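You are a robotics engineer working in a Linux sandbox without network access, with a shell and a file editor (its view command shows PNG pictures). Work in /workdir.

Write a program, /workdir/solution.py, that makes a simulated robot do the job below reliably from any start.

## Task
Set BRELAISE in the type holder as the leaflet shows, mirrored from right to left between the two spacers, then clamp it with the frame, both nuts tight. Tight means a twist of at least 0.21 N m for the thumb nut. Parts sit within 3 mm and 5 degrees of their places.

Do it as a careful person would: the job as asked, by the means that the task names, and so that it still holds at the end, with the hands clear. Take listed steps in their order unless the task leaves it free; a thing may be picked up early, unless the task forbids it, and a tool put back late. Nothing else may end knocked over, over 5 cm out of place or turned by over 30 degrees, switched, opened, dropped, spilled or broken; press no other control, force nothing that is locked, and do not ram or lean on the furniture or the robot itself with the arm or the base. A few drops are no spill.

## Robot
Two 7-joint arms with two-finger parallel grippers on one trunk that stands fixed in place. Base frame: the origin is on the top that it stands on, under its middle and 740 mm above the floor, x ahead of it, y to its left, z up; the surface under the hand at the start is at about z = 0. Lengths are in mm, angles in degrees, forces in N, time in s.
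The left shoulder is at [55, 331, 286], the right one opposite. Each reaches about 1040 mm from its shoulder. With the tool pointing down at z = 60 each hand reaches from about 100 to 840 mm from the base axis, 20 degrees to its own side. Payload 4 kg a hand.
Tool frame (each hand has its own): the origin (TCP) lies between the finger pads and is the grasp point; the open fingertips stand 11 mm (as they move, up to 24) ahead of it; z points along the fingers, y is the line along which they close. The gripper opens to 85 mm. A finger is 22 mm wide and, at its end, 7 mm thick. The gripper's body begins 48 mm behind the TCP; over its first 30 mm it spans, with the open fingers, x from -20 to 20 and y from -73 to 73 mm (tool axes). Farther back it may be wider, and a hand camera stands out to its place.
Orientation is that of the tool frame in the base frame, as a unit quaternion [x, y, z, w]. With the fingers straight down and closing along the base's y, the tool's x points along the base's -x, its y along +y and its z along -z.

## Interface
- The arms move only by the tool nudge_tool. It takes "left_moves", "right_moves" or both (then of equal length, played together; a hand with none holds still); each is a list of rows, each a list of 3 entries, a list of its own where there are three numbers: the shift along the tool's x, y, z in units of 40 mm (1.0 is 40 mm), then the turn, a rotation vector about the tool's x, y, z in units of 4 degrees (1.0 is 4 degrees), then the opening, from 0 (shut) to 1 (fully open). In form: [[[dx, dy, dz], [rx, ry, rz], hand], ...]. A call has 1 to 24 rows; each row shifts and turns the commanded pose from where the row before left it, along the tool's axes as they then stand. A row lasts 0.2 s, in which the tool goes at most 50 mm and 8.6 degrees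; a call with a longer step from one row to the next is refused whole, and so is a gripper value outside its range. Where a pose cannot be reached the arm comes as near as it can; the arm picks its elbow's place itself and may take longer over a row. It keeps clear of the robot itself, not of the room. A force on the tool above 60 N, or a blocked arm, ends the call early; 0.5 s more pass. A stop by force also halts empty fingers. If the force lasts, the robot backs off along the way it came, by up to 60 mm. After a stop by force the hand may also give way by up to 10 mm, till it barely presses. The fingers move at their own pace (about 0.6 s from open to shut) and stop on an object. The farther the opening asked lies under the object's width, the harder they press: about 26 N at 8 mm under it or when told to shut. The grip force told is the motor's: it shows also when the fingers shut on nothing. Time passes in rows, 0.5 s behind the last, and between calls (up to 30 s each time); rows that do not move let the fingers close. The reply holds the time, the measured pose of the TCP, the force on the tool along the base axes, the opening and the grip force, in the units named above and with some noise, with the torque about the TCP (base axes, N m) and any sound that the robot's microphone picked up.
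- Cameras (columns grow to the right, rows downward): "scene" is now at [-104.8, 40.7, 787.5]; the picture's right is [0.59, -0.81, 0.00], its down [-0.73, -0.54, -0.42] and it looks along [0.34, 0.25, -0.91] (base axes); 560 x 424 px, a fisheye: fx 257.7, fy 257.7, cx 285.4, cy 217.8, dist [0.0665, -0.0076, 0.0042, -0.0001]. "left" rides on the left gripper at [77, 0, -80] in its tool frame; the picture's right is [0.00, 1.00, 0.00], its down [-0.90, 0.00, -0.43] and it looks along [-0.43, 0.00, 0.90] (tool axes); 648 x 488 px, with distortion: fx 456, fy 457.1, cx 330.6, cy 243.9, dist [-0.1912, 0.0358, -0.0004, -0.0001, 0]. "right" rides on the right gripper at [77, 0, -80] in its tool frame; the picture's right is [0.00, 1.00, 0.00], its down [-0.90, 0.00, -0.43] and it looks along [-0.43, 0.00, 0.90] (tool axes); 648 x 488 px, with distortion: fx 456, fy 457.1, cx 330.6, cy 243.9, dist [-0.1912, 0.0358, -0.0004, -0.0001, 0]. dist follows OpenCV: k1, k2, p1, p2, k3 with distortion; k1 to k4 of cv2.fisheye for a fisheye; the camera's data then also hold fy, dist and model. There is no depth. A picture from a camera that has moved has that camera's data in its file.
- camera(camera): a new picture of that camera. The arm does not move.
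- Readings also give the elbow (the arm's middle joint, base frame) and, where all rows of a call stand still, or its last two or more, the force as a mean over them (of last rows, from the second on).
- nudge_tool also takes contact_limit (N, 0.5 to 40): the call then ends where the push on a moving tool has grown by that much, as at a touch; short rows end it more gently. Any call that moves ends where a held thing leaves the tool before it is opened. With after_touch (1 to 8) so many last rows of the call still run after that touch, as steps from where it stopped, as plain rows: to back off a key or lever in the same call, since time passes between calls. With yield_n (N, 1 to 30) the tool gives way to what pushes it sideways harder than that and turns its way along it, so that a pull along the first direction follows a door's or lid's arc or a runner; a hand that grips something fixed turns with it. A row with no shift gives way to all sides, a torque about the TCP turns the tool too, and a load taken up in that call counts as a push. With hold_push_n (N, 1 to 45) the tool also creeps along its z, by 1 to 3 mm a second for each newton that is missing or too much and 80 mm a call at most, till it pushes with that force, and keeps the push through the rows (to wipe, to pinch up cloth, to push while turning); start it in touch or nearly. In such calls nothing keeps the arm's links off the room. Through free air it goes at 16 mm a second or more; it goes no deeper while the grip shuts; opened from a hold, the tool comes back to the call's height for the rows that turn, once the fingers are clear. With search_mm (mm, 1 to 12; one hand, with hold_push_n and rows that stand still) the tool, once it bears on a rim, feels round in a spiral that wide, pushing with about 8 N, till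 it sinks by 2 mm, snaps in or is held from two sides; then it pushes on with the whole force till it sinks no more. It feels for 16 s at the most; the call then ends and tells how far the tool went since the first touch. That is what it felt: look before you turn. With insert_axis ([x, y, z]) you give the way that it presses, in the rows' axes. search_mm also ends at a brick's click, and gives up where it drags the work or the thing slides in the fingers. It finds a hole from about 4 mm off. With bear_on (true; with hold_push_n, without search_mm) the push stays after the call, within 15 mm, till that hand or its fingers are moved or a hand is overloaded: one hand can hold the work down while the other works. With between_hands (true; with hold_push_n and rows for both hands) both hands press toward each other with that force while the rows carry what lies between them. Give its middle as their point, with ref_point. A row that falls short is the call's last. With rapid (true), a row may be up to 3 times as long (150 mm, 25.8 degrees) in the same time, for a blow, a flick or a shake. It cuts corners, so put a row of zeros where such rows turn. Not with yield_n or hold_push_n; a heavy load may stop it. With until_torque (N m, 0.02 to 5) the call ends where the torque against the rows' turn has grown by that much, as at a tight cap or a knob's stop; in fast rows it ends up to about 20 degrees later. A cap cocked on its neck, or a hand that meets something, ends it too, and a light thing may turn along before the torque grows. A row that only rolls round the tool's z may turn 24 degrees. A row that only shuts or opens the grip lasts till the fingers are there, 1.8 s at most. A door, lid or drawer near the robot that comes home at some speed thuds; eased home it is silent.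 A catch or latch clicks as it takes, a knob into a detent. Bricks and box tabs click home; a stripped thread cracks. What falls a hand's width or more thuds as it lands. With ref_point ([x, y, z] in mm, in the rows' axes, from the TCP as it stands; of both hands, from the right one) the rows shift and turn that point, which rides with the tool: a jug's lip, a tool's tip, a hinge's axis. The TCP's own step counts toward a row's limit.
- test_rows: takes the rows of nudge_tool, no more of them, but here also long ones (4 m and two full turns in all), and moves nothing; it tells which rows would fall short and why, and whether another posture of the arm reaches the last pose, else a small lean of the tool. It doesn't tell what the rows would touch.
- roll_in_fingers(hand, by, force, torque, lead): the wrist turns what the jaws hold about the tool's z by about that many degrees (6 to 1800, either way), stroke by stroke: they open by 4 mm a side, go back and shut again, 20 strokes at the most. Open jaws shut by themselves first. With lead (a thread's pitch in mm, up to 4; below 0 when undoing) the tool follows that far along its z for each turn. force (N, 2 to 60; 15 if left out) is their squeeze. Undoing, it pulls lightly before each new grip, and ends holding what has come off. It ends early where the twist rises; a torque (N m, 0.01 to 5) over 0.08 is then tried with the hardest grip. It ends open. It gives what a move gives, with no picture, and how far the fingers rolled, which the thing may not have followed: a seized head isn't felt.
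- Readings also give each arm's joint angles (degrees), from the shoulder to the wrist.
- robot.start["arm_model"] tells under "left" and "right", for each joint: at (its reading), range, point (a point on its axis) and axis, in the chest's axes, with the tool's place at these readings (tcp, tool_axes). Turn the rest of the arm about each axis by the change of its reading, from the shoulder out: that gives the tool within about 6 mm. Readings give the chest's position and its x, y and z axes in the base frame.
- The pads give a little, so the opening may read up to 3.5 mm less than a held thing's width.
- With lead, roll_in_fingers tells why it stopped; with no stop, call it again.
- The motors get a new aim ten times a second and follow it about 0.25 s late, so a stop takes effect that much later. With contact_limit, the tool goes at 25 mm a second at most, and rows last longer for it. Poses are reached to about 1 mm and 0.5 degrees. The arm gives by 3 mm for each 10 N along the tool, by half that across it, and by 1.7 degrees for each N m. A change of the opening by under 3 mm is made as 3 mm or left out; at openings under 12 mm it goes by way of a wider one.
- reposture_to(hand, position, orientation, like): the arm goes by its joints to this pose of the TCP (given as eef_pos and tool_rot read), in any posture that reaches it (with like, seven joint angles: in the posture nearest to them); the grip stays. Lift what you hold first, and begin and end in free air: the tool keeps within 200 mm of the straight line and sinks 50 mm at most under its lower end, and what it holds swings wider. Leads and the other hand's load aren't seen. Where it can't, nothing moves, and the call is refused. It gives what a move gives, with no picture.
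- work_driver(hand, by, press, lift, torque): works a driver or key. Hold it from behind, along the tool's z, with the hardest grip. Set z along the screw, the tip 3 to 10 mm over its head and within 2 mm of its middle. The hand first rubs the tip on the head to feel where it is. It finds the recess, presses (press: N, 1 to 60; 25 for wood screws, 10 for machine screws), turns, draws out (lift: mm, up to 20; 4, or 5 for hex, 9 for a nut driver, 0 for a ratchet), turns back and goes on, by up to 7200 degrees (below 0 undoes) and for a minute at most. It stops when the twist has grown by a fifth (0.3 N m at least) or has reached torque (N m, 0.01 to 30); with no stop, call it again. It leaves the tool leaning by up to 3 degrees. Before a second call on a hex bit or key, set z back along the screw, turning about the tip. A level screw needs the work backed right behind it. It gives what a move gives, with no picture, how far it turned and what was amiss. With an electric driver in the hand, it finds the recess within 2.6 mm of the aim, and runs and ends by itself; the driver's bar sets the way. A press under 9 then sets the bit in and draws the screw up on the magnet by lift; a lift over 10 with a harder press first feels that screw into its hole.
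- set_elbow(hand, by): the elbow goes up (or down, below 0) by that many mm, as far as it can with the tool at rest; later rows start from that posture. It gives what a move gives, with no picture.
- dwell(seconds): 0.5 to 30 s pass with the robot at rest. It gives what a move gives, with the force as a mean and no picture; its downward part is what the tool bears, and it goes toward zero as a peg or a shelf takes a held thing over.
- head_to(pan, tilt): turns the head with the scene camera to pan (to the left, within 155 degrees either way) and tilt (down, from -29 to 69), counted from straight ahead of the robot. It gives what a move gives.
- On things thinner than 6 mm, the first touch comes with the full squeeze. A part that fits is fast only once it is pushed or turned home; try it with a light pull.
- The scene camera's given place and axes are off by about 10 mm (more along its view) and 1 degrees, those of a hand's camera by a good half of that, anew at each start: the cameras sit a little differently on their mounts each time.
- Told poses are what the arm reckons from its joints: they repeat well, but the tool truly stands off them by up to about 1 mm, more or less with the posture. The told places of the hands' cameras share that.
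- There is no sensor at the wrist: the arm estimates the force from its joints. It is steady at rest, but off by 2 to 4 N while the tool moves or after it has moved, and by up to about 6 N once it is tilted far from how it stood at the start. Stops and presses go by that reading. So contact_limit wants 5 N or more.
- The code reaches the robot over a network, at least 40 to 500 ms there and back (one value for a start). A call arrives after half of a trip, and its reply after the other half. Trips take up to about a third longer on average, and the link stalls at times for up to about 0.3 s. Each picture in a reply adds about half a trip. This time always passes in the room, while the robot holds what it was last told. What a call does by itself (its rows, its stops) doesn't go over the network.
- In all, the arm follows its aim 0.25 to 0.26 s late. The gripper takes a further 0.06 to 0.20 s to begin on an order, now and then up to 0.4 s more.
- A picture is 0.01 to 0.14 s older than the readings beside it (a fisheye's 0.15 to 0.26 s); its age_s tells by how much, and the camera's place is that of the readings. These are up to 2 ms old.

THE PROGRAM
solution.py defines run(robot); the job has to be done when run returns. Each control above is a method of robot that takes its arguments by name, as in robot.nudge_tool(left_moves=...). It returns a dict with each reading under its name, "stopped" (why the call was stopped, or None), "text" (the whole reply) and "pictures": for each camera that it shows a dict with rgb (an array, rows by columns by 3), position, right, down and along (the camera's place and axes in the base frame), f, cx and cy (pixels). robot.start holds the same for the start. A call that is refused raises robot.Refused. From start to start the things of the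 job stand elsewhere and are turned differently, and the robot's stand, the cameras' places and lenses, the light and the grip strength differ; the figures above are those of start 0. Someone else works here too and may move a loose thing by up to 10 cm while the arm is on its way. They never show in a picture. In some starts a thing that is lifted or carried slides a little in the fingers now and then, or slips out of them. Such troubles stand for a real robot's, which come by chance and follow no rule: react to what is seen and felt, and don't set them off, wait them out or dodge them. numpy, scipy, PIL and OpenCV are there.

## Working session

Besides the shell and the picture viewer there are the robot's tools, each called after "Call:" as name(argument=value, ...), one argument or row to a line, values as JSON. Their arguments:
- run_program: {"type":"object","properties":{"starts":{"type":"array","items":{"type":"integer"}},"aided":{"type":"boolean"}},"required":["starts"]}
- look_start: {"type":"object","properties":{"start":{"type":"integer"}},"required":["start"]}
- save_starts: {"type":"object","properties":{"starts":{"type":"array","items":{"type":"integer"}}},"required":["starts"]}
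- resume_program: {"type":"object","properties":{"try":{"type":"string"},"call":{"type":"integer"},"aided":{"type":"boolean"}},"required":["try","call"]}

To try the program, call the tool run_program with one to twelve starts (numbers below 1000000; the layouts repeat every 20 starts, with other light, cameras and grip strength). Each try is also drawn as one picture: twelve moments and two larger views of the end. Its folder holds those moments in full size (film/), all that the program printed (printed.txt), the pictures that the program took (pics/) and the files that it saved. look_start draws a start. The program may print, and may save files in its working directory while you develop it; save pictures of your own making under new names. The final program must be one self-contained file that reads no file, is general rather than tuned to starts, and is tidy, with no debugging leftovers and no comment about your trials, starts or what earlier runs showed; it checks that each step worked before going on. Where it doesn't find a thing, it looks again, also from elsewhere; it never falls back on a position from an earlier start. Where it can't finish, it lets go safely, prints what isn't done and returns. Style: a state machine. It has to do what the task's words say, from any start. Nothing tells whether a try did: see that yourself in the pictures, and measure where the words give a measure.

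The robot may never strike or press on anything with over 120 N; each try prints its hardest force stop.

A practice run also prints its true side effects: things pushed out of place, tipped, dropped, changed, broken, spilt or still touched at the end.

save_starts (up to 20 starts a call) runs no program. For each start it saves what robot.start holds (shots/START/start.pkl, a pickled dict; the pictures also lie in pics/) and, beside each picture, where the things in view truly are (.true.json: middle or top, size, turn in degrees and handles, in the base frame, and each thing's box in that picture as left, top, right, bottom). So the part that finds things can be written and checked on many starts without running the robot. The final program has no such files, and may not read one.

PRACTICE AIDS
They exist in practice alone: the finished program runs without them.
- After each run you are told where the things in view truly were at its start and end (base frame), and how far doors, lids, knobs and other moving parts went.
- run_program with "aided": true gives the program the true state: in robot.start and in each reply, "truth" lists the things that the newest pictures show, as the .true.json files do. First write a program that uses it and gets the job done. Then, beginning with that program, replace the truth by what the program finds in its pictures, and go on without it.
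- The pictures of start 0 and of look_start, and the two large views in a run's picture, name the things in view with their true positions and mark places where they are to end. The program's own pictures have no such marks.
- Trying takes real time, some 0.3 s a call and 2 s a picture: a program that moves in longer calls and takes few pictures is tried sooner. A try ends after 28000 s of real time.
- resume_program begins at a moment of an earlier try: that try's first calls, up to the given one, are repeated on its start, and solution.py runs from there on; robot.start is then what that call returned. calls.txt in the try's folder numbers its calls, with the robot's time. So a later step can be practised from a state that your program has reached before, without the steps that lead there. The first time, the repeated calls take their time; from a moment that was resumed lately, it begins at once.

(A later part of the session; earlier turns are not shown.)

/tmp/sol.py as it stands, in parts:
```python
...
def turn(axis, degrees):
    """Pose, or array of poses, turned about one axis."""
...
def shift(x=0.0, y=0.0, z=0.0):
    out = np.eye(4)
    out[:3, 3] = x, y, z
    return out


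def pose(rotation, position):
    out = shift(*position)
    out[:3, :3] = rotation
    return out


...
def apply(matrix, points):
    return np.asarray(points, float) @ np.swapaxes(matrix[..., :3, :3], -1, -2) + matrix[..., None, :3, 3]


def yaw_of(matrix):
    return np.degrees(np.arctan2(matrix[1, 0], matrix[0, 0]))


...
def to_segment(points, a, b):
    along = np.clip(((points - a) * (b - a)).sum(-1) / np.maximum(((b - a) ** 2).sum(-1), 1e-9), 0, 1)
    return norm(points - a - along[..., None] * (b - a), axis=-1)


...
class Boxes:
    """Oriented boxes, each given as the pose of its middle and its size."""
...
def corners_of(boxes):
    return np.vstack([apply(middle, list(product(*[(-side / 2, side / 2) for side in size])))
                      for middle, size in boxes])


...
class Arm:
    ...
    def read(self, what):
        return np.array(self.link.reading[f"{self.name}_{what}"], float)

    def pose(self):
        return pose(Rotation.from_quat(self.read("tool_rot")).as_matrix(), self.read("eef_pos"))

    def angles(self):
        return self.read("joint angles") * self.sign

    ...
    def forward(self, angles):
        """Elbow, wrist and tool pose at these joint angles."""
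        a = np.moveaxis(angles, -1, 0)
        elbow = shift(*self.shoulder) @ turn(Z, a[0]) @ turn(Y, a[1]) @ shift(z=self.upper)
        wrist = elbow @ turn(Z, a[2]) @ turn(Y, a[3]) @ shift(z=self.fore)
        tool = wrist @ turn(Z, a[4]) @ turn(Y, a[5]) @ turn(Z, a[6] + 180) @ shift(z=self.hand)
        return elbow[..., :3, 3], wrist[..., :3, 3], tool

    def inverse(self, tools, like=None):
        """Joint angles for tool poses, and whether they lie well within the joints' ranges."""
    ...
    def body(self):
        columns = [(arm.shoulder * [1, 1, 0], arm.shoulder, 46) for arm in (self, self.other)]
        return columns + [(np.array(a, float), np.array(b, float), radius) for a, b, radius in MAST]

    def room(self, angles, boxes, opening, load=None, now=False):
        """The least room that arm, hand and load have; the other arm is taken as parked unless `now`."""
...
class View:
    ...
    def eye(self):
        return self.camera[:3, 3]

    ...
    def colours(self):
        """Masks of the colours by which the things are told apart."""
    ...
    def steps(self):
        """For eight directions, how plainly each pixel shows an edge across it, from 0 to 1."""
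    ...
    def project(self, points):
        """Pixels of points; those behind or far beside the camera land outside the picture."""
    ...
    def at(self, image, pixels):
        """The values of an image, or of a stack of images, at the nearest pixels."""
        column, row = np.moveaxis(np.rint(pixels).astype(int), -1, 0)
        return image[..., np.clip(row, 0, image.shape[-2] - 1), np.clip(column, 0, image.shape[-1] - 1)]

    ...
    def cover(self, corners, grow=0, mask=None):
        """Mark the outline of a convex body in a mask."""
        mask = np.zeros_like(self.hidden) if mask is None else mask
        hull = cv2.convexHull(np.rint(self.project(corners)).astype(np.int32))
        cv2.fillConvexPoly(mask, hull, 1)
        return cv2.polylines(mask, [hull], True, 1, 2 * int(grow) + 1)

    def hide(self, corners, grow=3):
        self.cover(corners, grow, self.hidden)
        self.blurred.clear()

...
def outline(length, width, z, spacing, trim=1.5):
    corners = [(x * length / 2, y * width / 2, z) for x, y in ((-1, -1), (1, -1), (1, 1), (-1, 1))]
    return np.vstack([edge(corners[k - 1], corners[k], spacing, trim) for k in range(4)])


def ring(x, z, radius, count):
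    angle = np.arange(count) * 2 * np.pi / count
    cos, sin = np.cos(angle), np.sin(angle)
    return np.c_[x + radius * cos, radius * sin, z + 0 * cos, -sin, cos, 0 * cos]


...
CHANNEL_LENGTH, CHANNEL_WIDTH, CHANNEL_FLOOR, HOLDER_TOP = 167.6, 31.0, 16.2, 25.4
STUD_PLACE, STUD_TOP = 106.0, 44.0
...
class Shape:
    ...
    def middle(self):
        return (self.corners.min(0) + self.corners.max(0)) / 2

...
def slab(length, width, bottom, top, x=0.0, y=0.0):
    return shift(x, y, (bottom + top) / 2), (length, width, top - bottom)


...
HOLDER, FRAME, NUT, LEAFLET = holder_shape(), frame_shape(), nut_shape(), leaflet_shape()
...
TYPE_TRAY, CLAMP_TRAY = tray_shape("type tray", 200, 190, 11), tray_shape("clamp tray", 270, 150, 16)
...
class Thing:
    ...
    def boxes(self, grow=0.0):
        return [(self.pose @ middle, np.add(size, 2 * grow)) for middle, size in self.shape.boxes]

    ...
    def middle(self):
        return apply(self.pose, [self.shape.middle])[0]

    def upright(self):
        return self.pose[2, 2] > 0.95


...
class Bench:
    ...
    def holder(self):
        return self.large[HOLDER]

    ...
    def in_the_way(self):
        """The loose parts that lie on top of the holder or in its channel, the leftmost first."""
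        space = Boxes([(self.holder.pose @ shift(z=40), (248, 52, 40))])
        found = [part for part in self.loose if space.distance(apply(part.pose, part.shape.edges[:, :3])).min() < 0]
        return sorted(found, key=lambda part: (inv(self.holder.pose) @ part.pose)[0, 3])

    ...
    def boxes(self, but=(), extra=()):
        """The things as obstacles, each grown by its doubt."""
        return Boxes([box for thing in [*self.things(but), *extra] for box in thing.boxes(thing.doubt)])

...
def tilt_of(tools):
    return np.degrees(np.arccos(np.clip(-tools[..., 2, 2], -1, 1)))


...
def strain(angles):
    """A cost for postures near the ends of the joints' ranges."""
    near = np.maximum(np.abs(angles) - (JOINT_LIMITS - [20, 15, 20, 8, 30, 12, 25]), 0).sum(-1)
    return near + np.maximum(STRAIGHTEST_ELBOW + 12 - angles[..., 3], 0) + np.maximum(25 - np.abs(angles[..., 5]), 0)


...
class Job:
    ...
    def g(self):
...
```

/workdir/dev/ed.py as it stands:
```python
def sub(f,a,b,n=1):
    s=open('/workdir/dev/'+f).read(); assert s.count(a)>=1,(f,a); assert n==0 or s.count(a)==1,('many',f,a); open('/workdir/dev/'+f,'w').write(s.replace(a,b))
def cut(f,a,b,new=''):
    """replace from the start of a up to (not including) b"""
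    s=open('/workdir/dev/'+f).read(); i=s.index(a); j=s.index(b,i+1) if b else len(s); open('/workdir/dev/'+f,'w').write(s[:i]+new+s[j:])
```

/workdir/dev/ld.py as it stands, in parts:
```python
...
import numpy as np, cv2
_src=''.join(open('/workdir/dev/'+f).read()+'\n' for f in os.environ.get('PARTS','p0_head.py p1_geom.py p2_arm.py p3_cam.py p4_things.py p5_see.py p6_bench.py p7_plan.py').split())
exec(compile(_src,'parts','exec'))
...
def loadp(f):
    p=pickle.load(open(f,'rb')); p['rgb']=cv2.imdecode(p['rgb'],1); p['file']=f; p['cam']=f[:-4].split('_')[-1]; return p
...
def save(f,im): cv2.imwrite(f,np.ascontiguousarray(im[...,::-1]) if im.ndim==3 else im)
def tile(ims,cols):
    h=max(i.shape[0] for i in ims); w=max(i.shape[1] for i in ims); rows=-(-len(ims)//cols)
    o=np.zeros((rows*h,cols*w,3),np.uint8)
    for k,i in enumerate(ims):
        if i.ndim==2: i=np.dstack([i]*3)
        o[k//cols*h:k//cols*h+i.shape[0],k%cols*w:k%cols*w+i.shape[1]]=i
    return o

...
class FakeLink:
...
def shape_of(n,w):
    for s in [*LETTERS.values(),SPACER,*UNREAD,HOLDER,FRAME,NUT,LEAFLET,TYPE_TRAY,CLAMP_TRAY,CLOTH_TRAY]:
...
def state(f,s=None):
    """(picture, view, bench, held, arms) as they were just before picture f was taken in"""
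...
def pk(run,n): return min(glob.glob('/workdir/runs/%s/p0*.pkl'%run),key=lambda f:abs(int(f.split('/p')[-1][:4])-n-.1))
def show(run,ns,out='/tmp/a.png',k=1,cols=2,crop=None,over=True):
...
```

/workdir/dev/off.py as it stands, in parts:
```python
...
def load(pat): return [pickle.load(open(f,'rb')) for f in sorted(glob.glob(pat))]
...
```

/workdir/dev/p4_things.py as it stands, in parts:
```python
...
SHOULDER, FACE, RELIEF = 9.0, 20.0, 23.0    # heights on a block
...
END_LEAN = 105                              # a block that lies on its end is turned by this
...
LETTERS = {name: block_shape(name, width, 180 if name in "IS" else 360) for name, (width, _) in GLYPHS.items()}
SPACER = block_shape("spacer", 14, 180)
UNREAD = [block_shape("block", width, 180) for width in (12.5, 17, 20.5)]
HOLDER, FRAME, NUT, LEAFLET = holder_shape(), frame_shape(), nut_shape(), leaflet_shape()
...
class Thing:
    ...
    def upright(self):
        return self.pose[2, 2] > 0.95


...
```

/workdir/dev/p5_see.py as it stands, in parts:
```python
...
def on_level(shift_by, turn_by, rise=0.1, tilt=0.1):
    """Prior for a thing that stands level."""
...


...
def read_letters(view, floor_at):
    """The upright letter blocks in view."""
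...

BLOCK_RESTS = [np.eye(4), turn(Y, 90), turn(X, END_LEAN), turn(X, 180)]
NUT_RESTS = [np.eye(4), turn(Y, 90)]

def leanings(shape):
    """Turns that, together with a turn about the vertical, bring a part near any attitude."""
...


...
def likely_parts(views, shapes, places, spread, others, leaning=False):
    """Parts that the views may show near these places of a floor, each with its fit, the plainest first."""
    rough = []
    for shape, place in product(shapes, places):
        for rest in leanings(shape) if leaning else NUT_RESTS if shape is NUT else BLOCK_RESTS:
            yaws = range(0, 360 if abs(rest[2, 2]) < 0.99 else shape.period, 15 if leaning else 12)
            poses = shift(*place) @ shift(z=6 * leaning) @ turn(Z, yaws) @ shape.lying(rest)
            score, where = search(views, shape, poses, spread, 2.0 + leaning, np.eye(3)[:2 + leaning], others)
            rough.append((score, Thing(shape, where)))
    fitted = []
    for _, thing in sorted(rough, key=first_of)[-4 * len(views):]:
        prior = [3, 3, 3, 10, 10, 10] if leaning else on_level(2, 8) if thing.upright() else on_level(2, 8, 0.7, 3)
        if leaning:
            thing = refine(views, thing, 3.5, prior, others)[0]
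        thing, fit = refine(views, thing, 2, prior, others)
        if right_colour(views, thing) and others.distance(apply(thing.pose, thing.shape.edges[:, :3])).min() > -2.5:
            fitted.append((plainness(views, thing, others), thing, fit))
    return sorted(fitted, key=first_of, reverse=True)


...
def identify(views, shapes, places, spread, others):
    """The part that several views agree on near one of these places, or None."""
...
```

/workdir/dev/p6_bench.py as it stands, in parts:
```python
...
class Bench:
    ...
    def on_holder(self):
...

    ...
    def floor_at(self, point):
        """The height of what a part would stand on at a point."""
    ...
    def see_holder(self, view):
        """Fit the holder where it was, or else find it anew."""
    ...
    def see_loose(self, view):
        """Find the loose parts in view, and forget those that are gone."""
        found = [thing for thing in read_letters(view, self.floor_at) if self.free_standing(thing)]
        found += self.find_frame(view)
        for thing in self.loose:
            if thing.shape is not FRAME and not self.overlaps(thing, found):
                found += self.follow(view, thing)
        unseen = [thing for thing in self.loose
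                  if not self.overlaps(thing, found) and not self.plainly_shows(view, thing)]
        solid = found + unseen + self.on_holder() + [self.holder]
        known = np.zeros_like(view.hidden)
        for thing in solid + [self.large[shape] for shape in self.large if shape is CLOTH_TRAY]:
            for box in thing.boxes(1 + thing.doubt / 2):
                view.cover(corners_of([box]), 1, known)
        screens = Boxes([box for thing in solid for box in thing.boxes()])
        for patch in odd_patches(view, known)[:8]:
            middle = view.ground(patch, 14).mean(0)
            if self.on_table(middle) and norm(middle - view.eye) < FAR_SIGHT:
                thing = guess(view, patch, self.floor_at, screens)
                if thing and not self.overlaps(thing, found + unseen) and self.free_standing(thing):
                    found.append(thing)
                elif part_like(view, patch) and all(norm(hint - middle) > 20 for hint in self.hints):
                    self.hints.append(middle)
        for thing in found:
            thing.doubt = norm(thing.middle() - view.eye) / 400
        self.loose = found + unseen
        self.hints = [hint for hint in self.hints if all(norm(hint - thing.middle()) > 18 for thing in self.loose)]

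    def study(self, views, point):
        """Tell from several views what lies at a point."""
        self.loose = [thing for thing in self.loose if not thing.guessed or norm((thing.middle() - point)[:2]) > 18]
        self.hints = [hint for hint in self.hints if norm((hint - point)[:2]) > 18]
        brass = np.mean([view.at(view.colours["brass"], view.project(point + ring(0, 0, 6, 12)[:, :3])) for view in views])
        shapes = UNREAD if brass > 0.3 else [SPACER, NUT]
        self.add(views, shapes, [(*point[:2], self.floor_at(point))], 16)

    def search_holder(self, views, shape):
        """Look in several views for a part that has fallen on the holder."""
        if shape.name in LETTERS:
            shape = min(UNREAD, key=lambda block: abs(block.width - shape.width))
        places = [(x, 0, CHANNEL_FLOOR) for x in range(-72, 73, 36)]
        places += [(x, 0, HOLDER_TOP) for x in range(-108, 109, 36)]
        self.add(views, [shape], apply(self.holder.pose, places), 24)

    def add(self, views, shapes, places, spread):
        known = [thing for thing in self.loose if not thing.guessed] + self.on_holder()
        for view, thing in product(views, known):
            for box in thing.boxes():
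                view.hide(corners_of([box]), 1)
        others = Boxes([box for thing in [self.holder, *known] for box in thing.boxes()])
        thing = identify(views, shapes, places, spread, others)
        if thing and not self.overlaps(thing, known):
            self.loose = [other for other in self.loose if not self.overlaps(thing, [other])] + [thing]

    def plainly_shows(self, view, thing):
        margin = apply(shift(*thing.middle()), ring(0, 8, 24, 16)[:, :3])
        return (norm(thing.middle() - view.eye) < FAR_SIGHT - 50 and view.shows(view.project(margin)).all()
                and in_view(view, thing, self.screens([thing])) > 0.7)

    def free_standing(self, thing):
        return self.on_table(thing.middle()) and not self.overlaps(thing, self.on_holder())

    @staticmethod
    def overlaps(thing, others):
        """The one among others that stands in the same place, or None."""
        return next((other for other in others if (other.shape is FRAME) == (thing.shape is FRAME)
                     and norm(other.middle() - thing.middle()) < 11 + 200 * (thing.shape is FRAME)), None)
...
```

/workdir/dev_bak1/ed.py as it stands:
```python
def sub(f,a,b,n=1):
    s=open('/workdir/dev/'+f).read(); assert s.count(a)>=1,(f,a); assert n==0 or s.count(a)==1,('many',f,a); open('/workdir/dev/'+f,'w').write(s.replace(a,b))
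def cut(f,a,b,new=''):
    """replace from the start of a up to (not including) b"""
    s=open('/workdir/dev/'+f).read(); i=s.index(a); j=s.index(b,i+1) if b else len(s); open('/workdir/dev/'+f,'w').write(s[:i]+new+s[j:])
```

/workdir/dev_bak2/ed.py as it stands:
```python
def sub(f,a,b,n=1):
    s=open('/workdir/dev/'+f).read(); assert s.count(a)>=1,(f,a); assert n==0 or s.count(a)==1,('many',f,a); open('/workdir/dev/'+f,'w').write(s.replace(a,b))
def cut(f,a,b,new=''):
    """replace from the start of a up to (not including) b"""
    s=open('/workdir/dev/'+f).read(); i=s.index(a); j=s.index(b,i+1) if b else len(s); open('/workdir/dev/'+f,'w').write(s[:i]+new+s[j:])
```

```bash
cd /workdir/dev; python - <<'E'
from ld import *
p,v,b,held,A=state(pk('017_start1',81)); a=A['right']; T=a.pose(); print(T, tilt_of(T))
for ang in (a.angles(),a.inverse(T)[0]):
    e,w,t=a.forward(ang); print(ang,'elbow',e,'wrist',w,'strain',strain(ang))
    pts=np.vstack([np.linspace(e,w,10),np.linspace(w,t[:3,3]-100*t[:3,2],6)])
    print([round(float(to_segment(pts,x,y).min()-r)) for x,y,r in a.body()+a.other.parked_capsules], a.room(ang,b.boxes(),30))
print(a.upper,a.fore,a.hand)
E
grep -h "meet the robot\|REFUSED" ../runs/01[5-7]_*/log.txt | sed -E 's/^ *[0-9]+ +//; s/ F \[[^]]*\]//; s/  +/ /g' | cut -c1-100 | awk '{k=$5 $6; if(!(substr(k,1,3) in s)){s[substr(k,1,3)]=1; print}}' | head
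```

```text
[[  0.57  -0.26   0.78 356.5 ]
 [ -0.15  -0.97  -0.21 -93.7 ]
 [  0.81   0.    -0.59  82.2 ]
 [  0.     0.     0.     1.  ]] 54.0346174787562
[ 99.6  48.7 -27.4 133.9 -80.2  34.  174.6] elbow [  7.18 -18.21 563.62] wrist [115.12 -31.42 268.72] strain 42.0
[257, 317, 233, 171, 91, 312, 313, 404] 23.0
[ 79.7   45.99   0.   133.24 -84.54  54.1  178.82] elbow [114.02 -32.14 578.25] wrist [114.77 -28.01 263.97] strain 45.82304487442693
[260, 316, 229, 167, 125, 311, 313, 410] 23.0
420.78450000000004 314.30814999999996 309.50036
#389 reposture_to REFUSED it found no way there; nothing moved
#82 t228 nudge r 3 [356.7, -93.8, 75.8] w 30.0 J [104, 51, 34, 134, 79, 28, -174] ["right hand out o
#92 t258 nudge r 4 [356.6, -93.6, 75.7] w 30.0 J [104, 51, 33, 134, 79, 28, -175] ["right hand out o
#25 t67 nudge l 24 [163.5, 344.7, 146.0] w 85.0 J [-37, 20, -17, 134, -1, 60, 79] ["left hand out of
```

```bash
cd /workdir/dev; cat >> ld.py <<'E'
class _U(pickle.Unpickler):
    def persistent_load(s,k):
        if k[0]=='shape': return shape_of(k[1],k[2])
        if k[0]=='cls': return globals().get(k[1]) or type(k[1],(),{})
        if k[0]=='link': return s.link
        return None
def job(run,n,name=None):
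    """the job's snapshot nearest to call n"""
    fs=glob.glob('/workdir/runs/%s/s*_%s.st'%(run,name or '*')); f=min(fs,key=lambda f:abs(int(f.split('/')[-1][1:5])-n))
    u=_U(open(f,'rb')); u.link=FakeLink(loadp(pk(run,int(f.split('/')[-1][1:5])))['reading']); return u.load()
def desc(t): return '%s%g[%.0f %.0f %.0f]t%.0f y%.0f%s'%(t.shape.name,t.shape.width,*t.middle(),np.degrees(np.arccos(np.clip(t.pose[2,2],-1,1))),yaw_of(t.pose),'?'*t.guessed)
def tru(run,n,word=''):
    p=loadp(pk(run,n)); return [(q['name'][:9],q['centre'],q['tilt']) for q in p['truth'] if word in q['name'] and (word or q['tilt']>3)]
E
python - <<'E'
from ld import *
for s,n in ((7,290),(11,708),(17,505),(0,1200),(10,1000),(9,479),(2,470)):
    j=job('017_start%d'%s,n); b=j.bench
    print(s,'step',len(b.mounted),[desc(t)+' h%s'%np.round((inv(b.holder.pose)@shift(*t.middle()))[:2,3]) for t in b.loose if not t.upright() or t in b.in_the_way() or t.shape is FRAME or t.shape.name=='I'],'held',j.hands.held and desc(Thing(j.hands.held.shape,j.hands.arm.aim@j.hands.held.pose)))
show('017_start7',[275],out='/tmp/1.png'); show('017_start11',[700],out='/tmp/2.png'); show('017_start17',[490],out='/tmp/3.png'); show('017_start9',[470],out='/tmp/4.png')
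cv2.imwrite('/tmp/a.png',tile([cv2.imread('/tmp/%d.png'%k)[:,:648] for k in (1,2,3,4)],2))
E
```

```text
7 step 7 ['block17[391 -61 9]t91 y115 h[-83. 152.]', 'I12[222 -111 20]t0 y85 h[-22. -13.]'] held None
11 step 7 ['L16[207 34 37]t0 y-93 h[-7.  8.]', 'I12[185 49 19]t0 y87 h[-20. -15.]', 'A21[184 31 19]t0 y-96 h[ -2. -14.]', 'spacer14[405 -117 10]t176 y173? h[128. 217.]', 'nut0[355 477 14]t90 y180? h[-460.  121.]'] held None
17 step 7 ['block17[290 -120 10]t89 y-89 h[32. 69.]', 'L16[276 -206 20]t0 y4 h[ 10. -16.]', 'A21[256 -207 20]t0 y4 h[-10. -15.]', 'I12[238 -209 20]t0 y-0 h[-28. -15.]', 'E17[294 -204 20]t0 y5 h[ 28. -15.]', 'R19[313 -203 20]t0 y5 h[ 48. -15.]'] held None
0 step 6 ['block12.5[421 260 6]t90 y117 h[-45. 234.]'] held None
10 step 4 ['block12.5[420 19 6]t90 y109 h[-179.  186.]', 'block17[396 -79 14]t105 y60 h[-81. 163.]', 'spacer14[357 307 14]t105 y179? h[-467.  121.]'] held None
9 step 10 ['frame0[242 -377 15]t10 y115 h[238.  -3.]', 'spacer14[254 -276 14]t105 y-82? h[138.  15.]'] held None
2 step 10 [] held frame0[190 -182 61]t0 y-88
```

View /tmp/a.png

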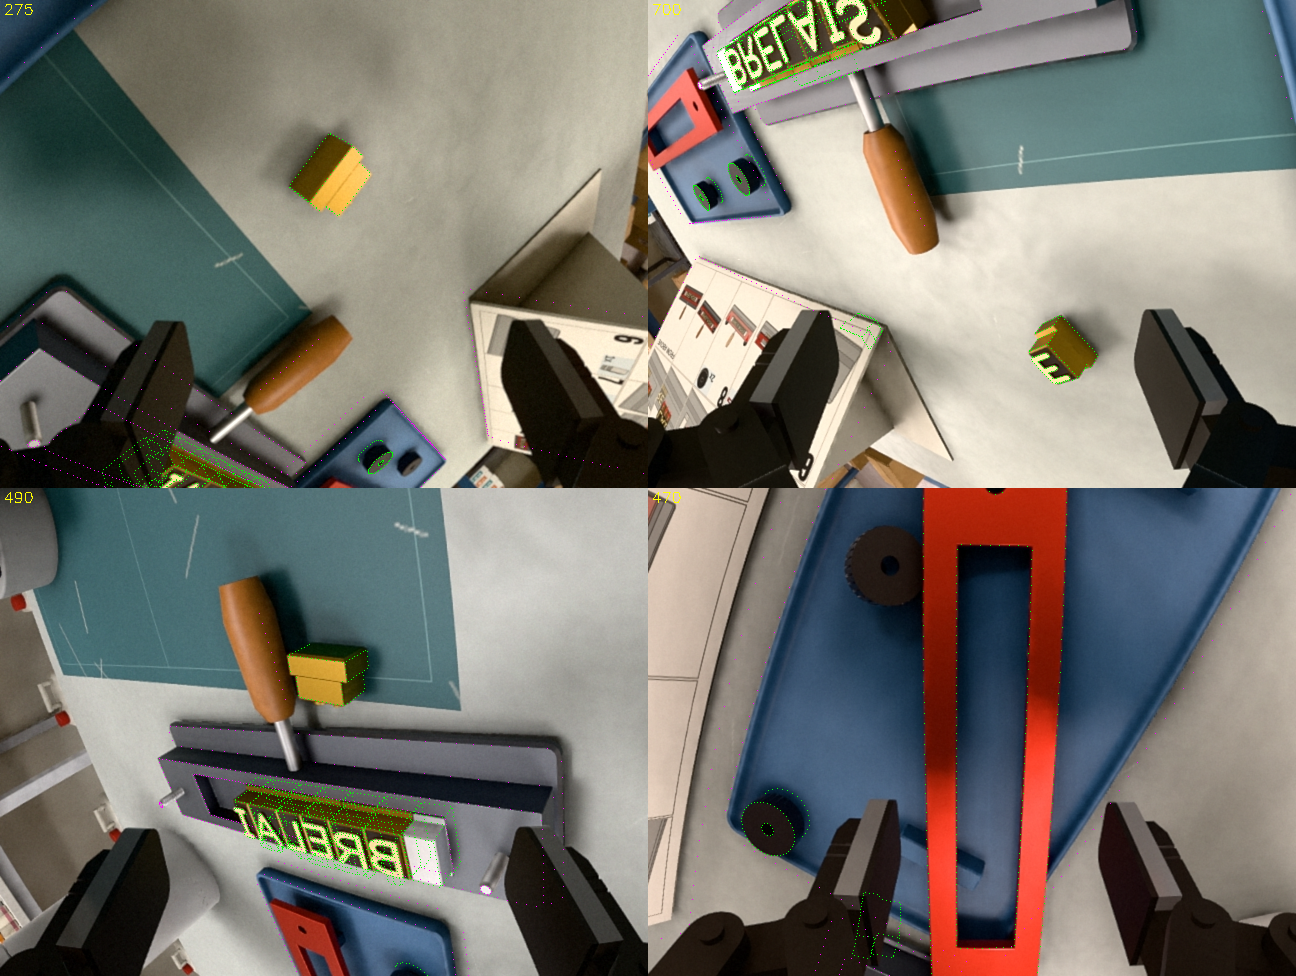

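```bash
cd /workdir/dev; python - <<'E'
from ed import *
f='p6_bench.py'
cut(f,'    def search_holder','    def plainly_shows','''    def odd_spots(self, views):
        """How plainly all the views show edges on the holder that aren't its own or its parts', and where."""
        points = apply(self.holder.pose, list(product(range(-120, 121, 4), range(-20, 21, 4), [32])))
        densities = []
        for view in views:
            known = np.zeros_like(view.hidden)
            scale = view.scale(self.holder.middle())
            for part in self.on_holder():
                view.cover(part.corners(), 2 * scale, known)
            for middle, size in self.holder.boxes():
                corners = corners_of([(middle, size)])
                for a, b in ((a, b) for a, b in product(range(8), repeat=2) if b - a in (1, 2, 4) and a & (b - a) == 0):
                    cv2.polylines(known, [np.int32(view.project(np.linspace(corners[a], corners[b], 9)))], False, 1, int(3 * scale))
            inside = view.cover(apply(self.holder.pose, corners_of([slab(244, 46, 16, 44)])))
            odd = (view.steps.max(0) > 0.45) & (known == 0) & (view.hidden == 0) & (inside > 0)
            densities.append(view.at(cv2.GaussianBlur(np.float32(odd), (0, 0), 8 * scale), view.project(points)))
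        density = np.mean(densities, 0) + np.min(densities, 0)
        return density.max(), points[density.argmax()]

''')
E
cat > t_odd.py <<'E'
from ld import *
import re
def triples(tag,what):
  for d in sorted(glob.glob('../runs/%s_start*'%tag)):
    L=open(d+'/log.txt').read()
    for m in re.finditer(r'== %s step \d+ @(\d+)(.*?)(?===)'%what,L,re.S):
        ns=[int(x) for x in re.findall(r'#(\d+) camera',m.group(2))]
        if 'calib' in m.group(2) or len(ns)<3: continue
        yield d.split('/')[-1],ns[:3]
def views(run,ns):
    S=[state(pk(run,n)) for n in ns]; H=[]
    for p,v,b,h,A in S: b.see_holder(v); H.append(b.holder.pose)
    b=S[-1][2]
    for s,h in zip(S,H): s[1].camera=b.holder.pose@inv(h)@s[1].camera
    return S,b,[s[1] for s in S]
if __name__=='__main__':
  out=[]
  for run,ns in triples('017','INSPECT'):
    S,b,vs=views(run,ns); d,pt=b.odd_spots(vs)
    T=[(q,apply(inv(b.holder.pose),[q['centre']])[0]) for s in S for q in s[0]['truth'] if any(w in q['name'] for w in('block','spacer','nut','frame'))]
    T=[(q,c) for q,c in T if abs(c[0])<125 and abs(c[1])<30 and all(norm(m.middle()-q['centre'])>2.5 for m in b.on_holder())]
    out.append((d,'%s@%d %.3f%s'%(run[9:],ns[0],d,' %s t%d miss %.0f'%(T[0][0]['name'][5:9],T[0][0]['tilt'],norm((pt-T[0][0]['centre'])[:2])) if T else '')))
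  print(' | '.join(o for _,o in sorted(out)))
E
python t_odd.py
```

```text
2@348 0.097 | 0@315 0.125 | 9@263 0.156 | 17@469 0.160 | 12@93 0.206 | 2@387 0.215 | 9@148 0.220 | 1@132 0.222 | 2@152 0.223 | 0@54 0.229 | 9@438 0.232 | 2@310 0.237  spa t19 miss 7 | 0@333 0.240 | 17@383 0.244 | 9@397 0.249 | 2@221 0.250 | 2@270 0.256 | 7@252 0.258 | 6@159 0.266 | 10@200 0.268 | 0@393 0.271 r a  t0 miss 111 | 6@83 0.277 | 6@143 0.284 | 17@109 0.322 | 10@165 0.327 | 17@211 0.330 r b  t0 miss 9 | 11@104 0.358 | 2@68 0.363 r b  t110 miss 22 | 10@618 0.375 | 11@87 0.381 | 10@311 0.391 | 1@57 0.392 r b  t180 miss 13 | 7@128 0.424 r l  t0 miss 5 | 10@79 0.446 r r  t0 miss 9 | 11@202 0.533 r e  t22 miss 7 | 7@202 0.579 r i  t0 miss 9 | 11@663 0.608 r s  t19 miss 14 | 17@80 0.657 r b  t0 miss 7 | 11@222 0.663 r e  t22 miss 17 | 11@123 0.673 r r  t25 miss 5 | 9@70 0.767 r b  t0 miss 3 | 10@116 0.832 r r  t0 miss 2
```

```bash
cd /workdir/dev; python - <<'E'
from t_odd import *
ims=[]
for run,n in (('017_start10',311),('017_start11',87),('017_start2',310)):
  ns=[t for r,t in triples('017','INSPECT') if r==run and t[0]==n][0]
  S,b,vs=views(run,ns)
  for view in vs[:2]:
    known = np.zeros_like(view.hidden); scale = view.scale(b.holder.middle())
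    for part in b.on_holder(): view.cover(part.corners(), 2 * scale, known)
    for middle, size in b.holder.boxes():
        corners = corners_of([(middle, size)])
        for a, c in ((a, c) for a, c in product(range(8), repeat=2) if c - a in (1, 2, 4) and a & (c - a) == 0):
            cv2.polylines(known, [np.int32(view.project(np.linspace(corners[a], corners[c], 9)))], False, 1, int(3 * scale))
    inside = view.cover(apply(b.holder.pose, corners_of([slab(244, 46, 16, 44)])))
    odd = (view.steps.max(0) > 0.45) & (known == 0) & (view.hidden == 0) & (inside > 0)
    im=view.rgb.copy(); im[odd]=(255,0,0); ims.append(cv2.resize(im,None,fx=.66,fy=.66,interpolation=cv2.INTER_AREA))
save('/tmp/a.png',tile(ims[::2]+ims[1::2],3))
E
```

```text
(no output)
```

View /tmp/a.png

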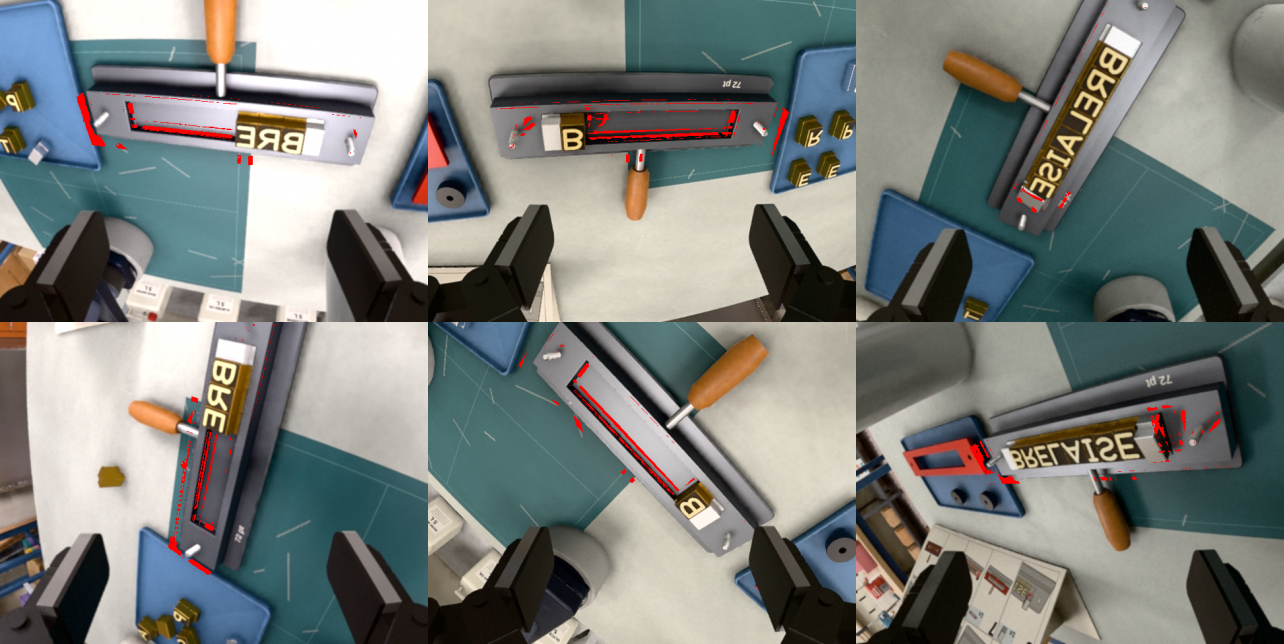

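```bash
cd /workdir/dev; python - <<'E'
from ed import *
f='p6_bench.py'
cut(f,'    def odd_spots','    def plainly_shows','''    def odd_spot(self, views):
        """The point of the holder where the views show most brass and edges that shouldn't be there, and how much."""
        axes = self.holder.pose
        points = apply(axes, list(product(range(-120, 121, 4), range(-20, 21, 4), [31])))
        lines = np.vstack([outline(CHANNEL_LENGTH, CHANNEL_WIDTH, z, 0.5, 0) for z in (7, CHANNEL_FLOOR, HOLDER_TOP)])
        densities = []
        for view in views:
            scale = view.scale(self.holder.middle())
            plain = 1 - view.cover(apply(axes, outline(240, 42, HOLDER_TOP, 20)[:, :3])) | view.hidden
            for part in self.on_holder():
                view.cover(part.corners(), 2 * scale, plain)
            for x in (-STUD_PLACE, STUD_PLACE):
                view.cover(apply(axes, corners_of([slab(6, 6, 7, STUD_TOP, x=x)])), scale, plain)
            brass = view.colours["brass"] & (plain == 0)
            for pixel in np.rint(view.project(apply(axes, lines[:, :3]))).astype(int):
                cv2.circle(plain, pixel.tolist(), int(1.5 * scale), 1, -1)
            odd = brass | (view.steps.max(0) > 0.45) & (plain == 0)
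            densities.append(view.at(cv2.GaussianBlur(np.float32(odd), (0, 0), 8 * scale), view.project(points)))
        density = np.mean(densities, 0) + np.min(densities, 0)
        return points[density.argmax()], density.max()

''')
E
sed -i 's/d,pt=b.odd_spots(vs)/pt,d=b.odd_spot(vs)/' t_odd.py; python t_odd.py
```

```text
2@348 0.046 | 2@387 0.049 | 9@438 0.054 | 9@397 0.066 | 0@315 0.170 | 0@333 0.175 | 9@263 0.188 | 2@221 0.188 | 0@54 0.216 | 7@252 0.223 | 6@83 0.225 | 2@270 0.230 | 0@393 0.238 r a  t0 miss 63 | 12@93 0.246 | 2@152 0.249 | 10@311 0.255 | 11@104 0.257 | 1@132 0.271 | 10@200 0.281 | 9@148 0.281 | 17@109 0.292 | 17@469 0.296 | 6@159 0.302 | 10@165 0.312 | 6@143 0.323 | 2@310 0.342  spa t19 miss 10 | 10@618 0.370 | 17@383 0.373 | 10@79 0.406 r r  t0 miss 9 | 11@87 0.407 | 7@202 0.947 r i  t0 miss 4 | 17@211 0.959 r b  t0 miss 11 | 7@128 1.299 r l  t0 miss 1 | 17@80 1.382 r b  t0 miss 7 | 10@116 1.456 r r  t0 miss 5 | 9@70 1.470 r b  t0 miss 5 | 11@663 1.477 r s  t19 miss 10 | 11@123 1.501 r r  t25 miss 2 | 1@57 1.503 r b  t180 miss 0 | 11@202 1.546 r e  t22 miss 5 | 11@222 1.621 r e  t22 miss 16 | 2@68 1.656 r b  t110 miss 2
```

```bash
cd /workdir/dev; python - <<'E'
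from ed import *
f='p6_bench.py'
cut(f,'    def study(self','    def plainly_shows','''    def study(self, views, point):
        """Tell from several views what lies at a point."""
        self.loose = [thing for thing in self.loose if not thing.guessed or norm((thing.middle() - point)[:2]) > 18]
        self.hints = [hint for hint in self.hints if norm((hint - point)[:2]) > 18]
        around = point + ring(0, 0, 7, 12)[:, :3]
        brass = np.mean([view.at(view.colours["brass"], view.project(around)) for view in views])
        floors = sorted({self.floor_at(near) for near in around})
        self.add(views, UNREAD if brass > 0.3 else [SPACER, NUT], [(*point[:2], floor) for floor in floors], 16)

    def search_holder(self, views, shape):
        """Look in several views for a part that has fallen on the holder."""
        places = [(x, 0, CHANNEL_FLOOR) for x in range(-72, 73, 36)] + [(x, 0, HOLDER_TOP) for x in range(-108, 109, 36)]
        self.add(views, [shape], apply(self.holder.pose, places), 24)

    def add(self, views, shapes, places, spread):
        known = [thing for thing in self.loose if not thing.guessed] + self.on_holder()
        for view, thing in product(views, known):
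            for box in thing.boxes():
                view.hide(corners_of([box]), 1)
        others = Boxes([box for thing in [self.holder, *known] for box in thing.boxes()])
        thing = identify(views, shapes, places, spread, others)
        if thing and not self.overlaps(thing, known):
            self.loose = [other for other in self.loose if not self.overlaps(thing, [other])] + [thing]

    def stray_brass(self, views):
        """A point on the holder where all the views show brass that belongs to no known part, or None."""
        points = apply(self.holder.pose, list(product(range(-124, 125, 4), range(-24, 25, 4), [28, 37])))
        densities = []
        for view in views:
            scale, known = view.scale(self.holder.middle()), np.zeros_like(view.hidden)
            for part in self.on_holder() + self.loose:
                view.cover(part.corners(), 2 * scale, known)
            brass = np.float32(view.colours["brass"] & (known == 0))
            densities.append(view.at(cv2.GaussianBlur(brass, (0, 0), 8 * scale), view.project(points)))
        density = np.mean(densities, 0) + np.min(densities, 0)
        return points[density.argmax()] if density.max() > 0.55 else None

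''')
sub(f,'''        found = [thing for thing in read_letters(view, self.floor_at) if self.free_standing(thing)]
''','''        holder = view.cover(np.vstack([corners_of(self.holder.boxes()[1:2]), *(part.corners() for part in self.on_holder()),
                                       apply(self.holder.pose, outline(244, 46, HOLDER_TOP + RELIEF, 40, 0)[:, :3])]))
        found = [thing for thing in read_letters(view, self.floor_at)
                 if self.free_standing(thing) and not view.at(holder, view.project(apply(thing.pose, [(0, 0, RELIEF)])[0]))]
''')
sub('p5_see.py',"BLOCK_RESTS = [np.eye(4), turn(Y, 90), turn(X, END_LEAN), turn(X, 180)]","BLOCK_RESTS = [np.eye(4), turn(Y, 90), turn(X, END_LEAN), turn(X, 180)]\nRIM_LEAN = turn(X, 21)  # a block with one end on a rim")
sub('p5_see.py','''        for rest in leanings(shape) if leaning else NUT_RESTS if shape is NUT else BLOCK_RESTS:
''','''        rests = NUT_RESTS if shape is NUT else BLOCK_RESTS + [RIM_LEAN] * (len(views) > 1)
        for rest in leanings(shape) if leaning else rests:
''')
sub('p5_see.py',"on_level(2, 8) if thing.upright() else on_level(2, 8, 0.7, 3)","on_level(2, 8, *(0.7, 4) * int(thing.pose[2, 2] < 0.99))")
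sub('p4_things.py',"return self.pose[2, 2] > 0.95","return self.pose[2, 2] > 0.99")
E
cat > t_id.py <<'E'
from t_odd import *
import ld,time,sys
from multiprocessing import Pool
def one(a):
    run,ns=a; j=job(run,ns[0]-2,'study'); pt=j.suspect
    S=[state(pk(run,n)) for n in ns]; vs=[s[1] for s in S]; b=S[-1][2]; b.hints=[]; b.see_holder(vs[-1])
    b.loose=[t for t in b.loose if not(t.shape.name in LETTERS and t.pose[2,3]<15 and abs((inv(b.holder.pose)@t.pose)[1,3])<25 and abs((inv(b.holder.pose)@t.pose)[0,3])<120)]
    rec=[]
    def idf(views,shapes,places,spread,others):
        for lean in (0,1):
            t=time.time(); o=likely_parts(views,shapes[len(shapes)//3:][:1] if lean else shapes,places[:1] if lean else places,spread,others,bool(lean))
            rec.append((o[0][0],o[0][1],o[0][2].matched,o[0][2].shown,time.time()-t) if o else None)
    ld.identify=idf; b.study(vs,pt)
    T=[q for s in S for q in s[0]['truth'] if any(w in q['name'] for w in('block','spacer','nut')) and norm((pt-q['centre'])[:2])<22 and all(norm(m.middle()-q['centre'])>4 for m in b.on_holder()+[t for t in b.loose if not t.guessed])][:1]
    good=lambda r: bool(T) and norm(r[1].middle()-T[0]['centre'])<2.8 and (abs(np.degrees(np.arccos(r[1].pose[2,2].clip(-1,1)))-T[0]['tilt'])<7)
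    return run[9:],ns[0],T and (T[0]['name'][5:9],T[0]['tilt']),[r and (round(r[0],2),round(r[2],2),r[3],good(r),round(r[4])) for r in rec]
if __name__=='__main__':
    cv2.setNumThreads(1)
    R=Pool(2).map(one,list(triples('017','STUDY')),1); pickle.dump(R,open('/tmp/id.pkl','wb'))
E
OMP_NUM_THREADS=1 OPENBLAS_NUM_THREADS=1 timeout 570 python t_id.py; python - <<'E'
import pickle,numpy as np
R=pickle.load(open('/tmp/id.pkl','rb'))
f=lambda r:'%.2f/%.2f%s'%(r[0],r[1],'+' if r[3] else '') if r else '-'
print('REAL',' | '.join('%s@%d %s%d %s %s'%(a,n,t[0],t[1],f(r[0]),f(r[1])) for a,n,t,r in R if t and not (r[0] and r[0][3] and r[0][1]>0.7)))
g=np.array([r[0][:2] for a,n,t,r in R if t and r[0] and r[0][3]]); print('good rest',len(g),g.min(0),np.median(g,0))
print('NONE',' | '.join('%s %s'%(f(r[0]),f(r[1])) for a,n,t,r in R if not t and any(r)))
print(np.mean([r[0][4] for *_,r in R if r[0]]),np.mean([r[1][4] for *_,r in R if r[1]]))
E
```

```text
REAL 0@22  spa0 0.33/0.67+ 0.33/0.69+ | 0@33  spa0 0.40/0.68+ 0.40/0.69+ | 0@112 r r 90 0.30/0.69+ 0.32/0.69+ | 0@150 r r 90 0.38/0.63+ 0.39/0.66+ | 1@138 r b 101 0.12/0.41 0.28/0.60+ | 10@22  spa0 0.31/0.66 0.34/0.72+ | 10@207 r e 90 0.30/0.69+ 0.31/0.65+ | 10@216 r l 90 0.37/0.60+ 0.36/0.67+ | 10@318 r e 105 0.37/0.60+ 0.38/0.63+ | 11@23  spa0 0.35/0.68+ 0.36/0.71+ | 12@21  spa0 0.30/0.68+ 0.28/0.70+ | 12@561 r b 105 0.41/0.61+ 0.40/0.64+ | 17@35  spa0 0.25/0.60 0.30/0.80+ | 17@44  spa0 0.24/0.68+ 0.31/0.73+ | 17@174 r b 90 0.36/0.57+ 0.37/0.58+ | 17@390 r s 90 0.36/0.61+ 0.36/0.61+ | 2@24  spa0 0.29/0.64+ 0.29/0.73+ | 2@33  spa0 0.32/0.68+ 0.34/0.71+ | 6@24  spa0 0.32/0.62+ 0.31/0.58+ | 6@96 r r 21 0.39/0.58+ 0.39/0.58+ | 6@112 r r 21 0.35/0.55+ 0.34/0.52+ | 6@565 r r 90 0.40/0.58+ 0.39/0.59+ | 7@25  spa0 0.32/0.67+ 0.31/0.55+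 | 9@155 r l 90 0.40/0.69+ 0.39/0.78+
good rest 34 [0.24 0.55] [0.355 0.68 ]
NONE 0.12/0.39 0.17/0.50 | 0.14/0.44 0.16/0.41 | -0.02/0.26 0.16/0.43 | 0.03/0.26 0.02/0.30 | 0.05/0.32 0.10/0.32 | -0.04/0.27 0.16/0.37 | 0.10/0.22 0.15/0.34 | 0.03/0.26 0.15/0.34 | 0.04/0.31 0.12/0.44 | 0.12/0.33 0.12/0.27 | 0.12/0.44 0.25/0.57 | -0.03/0.24 0.04/0.27 | 0.01/0.22 0.16/0.42 | 0.02/0.41 0.11/0.36 | -0.05/0.19 0.10/0.40 | -0.01/0.21 0.09/0.39 | -0.00/0.11 - | 0.01/0.21 - | -0.02/0.19 0.08/0.35 | 0.06/0.36 0.04/0.35 | 0.04/0.37 0.13/0.43 | -0.01/0.21 0.14/0.38 | 0.04/0.27 0.13/0.35 | 0.13/0.29 0.16/0.44 | 0.03/0.24 0.11/0.30 | 0.08/0.30 0.16/0.43 | 0.09/0.38 0.18/0.39 | 0.02/0.15 0.20/0.41 | 0.16/0.27 0.14/0.36 | -0.03/0.30 0.07/0.33 | 0.05/0.16 0.11/0.34 | 0.15/0.41 0.13/0.36 | 0.01/0.25 0.17/0.42 | 0.08/0.21 0.12/0.39 | 0.10/0.34 0.15/0.32 | 0.08/0.31 0.14/0.40 | 0.01/0.25 0.19/0.34 | 0.08/0.26 0.12/0.25 | 0.13/0.24 0.14/0.32 | 0.17/0.43 - | 0.10/0.29 0.13/0.37 | 0.01/0.20 0.08/0.32 | - 0.09/0.32 | 0.11/0.30 0.15/0.32 | 0.09/0.36 0.16/0.37 | 0.07/0.33 0.13/0.42 | 0.00/0.20 0.14/0.40 | -0.04/0.12 -0.01/0.11 | 0.04/0.19 0.17/0.39 | 0.10/0.27 0.25/0.56 | 0.08/0.32 0.18/0.34 | 0.10/0.32 0.19/0.47 | 0.07/0.32 0.15/0.35 | 0.16/0.31 0.40/0.70 | 0.16/0.33 0.25/0.56 | 0.07/0.28 0.18/0.46 | 0.07/0.30 0.14/0.42 | 0.06/0.31 0.16/0.46 | 0.02/0.26 0.12/0.41
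1.3263157894736841 9.075268817204302
```

```bash
cd /workdir/dev; python - <<'E'
from t_odd import *
import ld
for run,n in (('017_start10',22),('017_start17',35),('017_start17',44)):
    ns=[t for r,t in triples('017','STUDY') if r==run and t[0]==n][0]
    j=job(run,ns[0]-2,'study'); pt=j.suspect
    S=[state(pk(run,n)) for n in ns]; vs=[s[1] for s in S]; b=S[-1][2]; b.hints=[]
    def idf(views,shapes,places,spread,others):
        print(places,[(desc(t),round(s,2),round(f.matched,2)) for s,t,f in likely_parts(views,shapes,places,spread,others)[:3]],[(desc(t),round(s,2)) for s,t,f in likely_parts(views,shapes[:1],places,spread,others,True)[:1]])
    ld.identify=idf; b.study(vs,pt); print(tru(run,ns[0],'spacer'), [desc(t) for t in b.large.values() if t.shape is TYPE_TRAY],b.large[TYPE_TRAY].doubt)
R=pickle.load(open('/tmp/id.pkl','rb')); print([(a,n) for a,n,t,r in R if not t and r[1] and r[1][0]>0.24])
E
```

```text
[(np.float64(180.6769037378849), np.float64(15.135809120597745), 4.0)] [('spacer14[179 16 14]t177 y90', np.float64(0.31), np.float64(0.66)), ('spacer14[180 15 14]t0 y90', np.float64(0.3), np.float64(0.6)), ('spacer14[179 15 18]t15 y-90', np.float64(0.22), np.float64(0.47))] [('spacer14[180 16 13]t3 y-90', np.float64(0.34))]
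[('blank spa', [165.0, 68.0, 14.0], 0), ('blank spa', [179.0, 16.0, 14.0], 0)] ['type tray0[241 85 6]t0 y90'] 1.0
[(np.float64(226.85570825596295), np.float64(63.917209057921056), 4.0)] [('spacer14[227 65 12]t178 y90', np.float64(0.25), np.float64(0.6)), ('spacer14[230 65 14]t0 y90', np.float64(0.23), np.float64(0.71)), ('spacer14[228 66 17]t22 y-86', np.float64(0.2), np.float64(0.42))] [('spacer14[229 65 12]t1 y90', np.float64(0.3))]
[('blank spa', [229.0, 112.0, 14.0], 0), ('blank spa', [229.0, 66.0, 14.0], 0)] ['type tray0[289 135 6]t0 y90'] 1.0
[(np.float64(227.81040489656044), np.float64(111.81214874912808), 4.0)] [('spacer14[230 111 14]t0 y90', np.float64(0.24), np.float64(0.68)), ('spacer14[226 111 13]t179 y90', np.float64(0.23), np.float64(0.6)), ('spacer14[226 109 18]t24 y97', np.float64(0.16), np.float64(0.35))] [('spacer14[229 111 12]t2 y-90', np.float64(0.31))]
[('blank spa', [229.0, 112.0, 14.0], 0), ('blank spa', [229.0, 66.0, 14.0], 0)] ['type tray0[291 135 6]t0 y90'] 1.0
[('11', 393), ('6', 435), ('6', 467), ('6', 492)]
```

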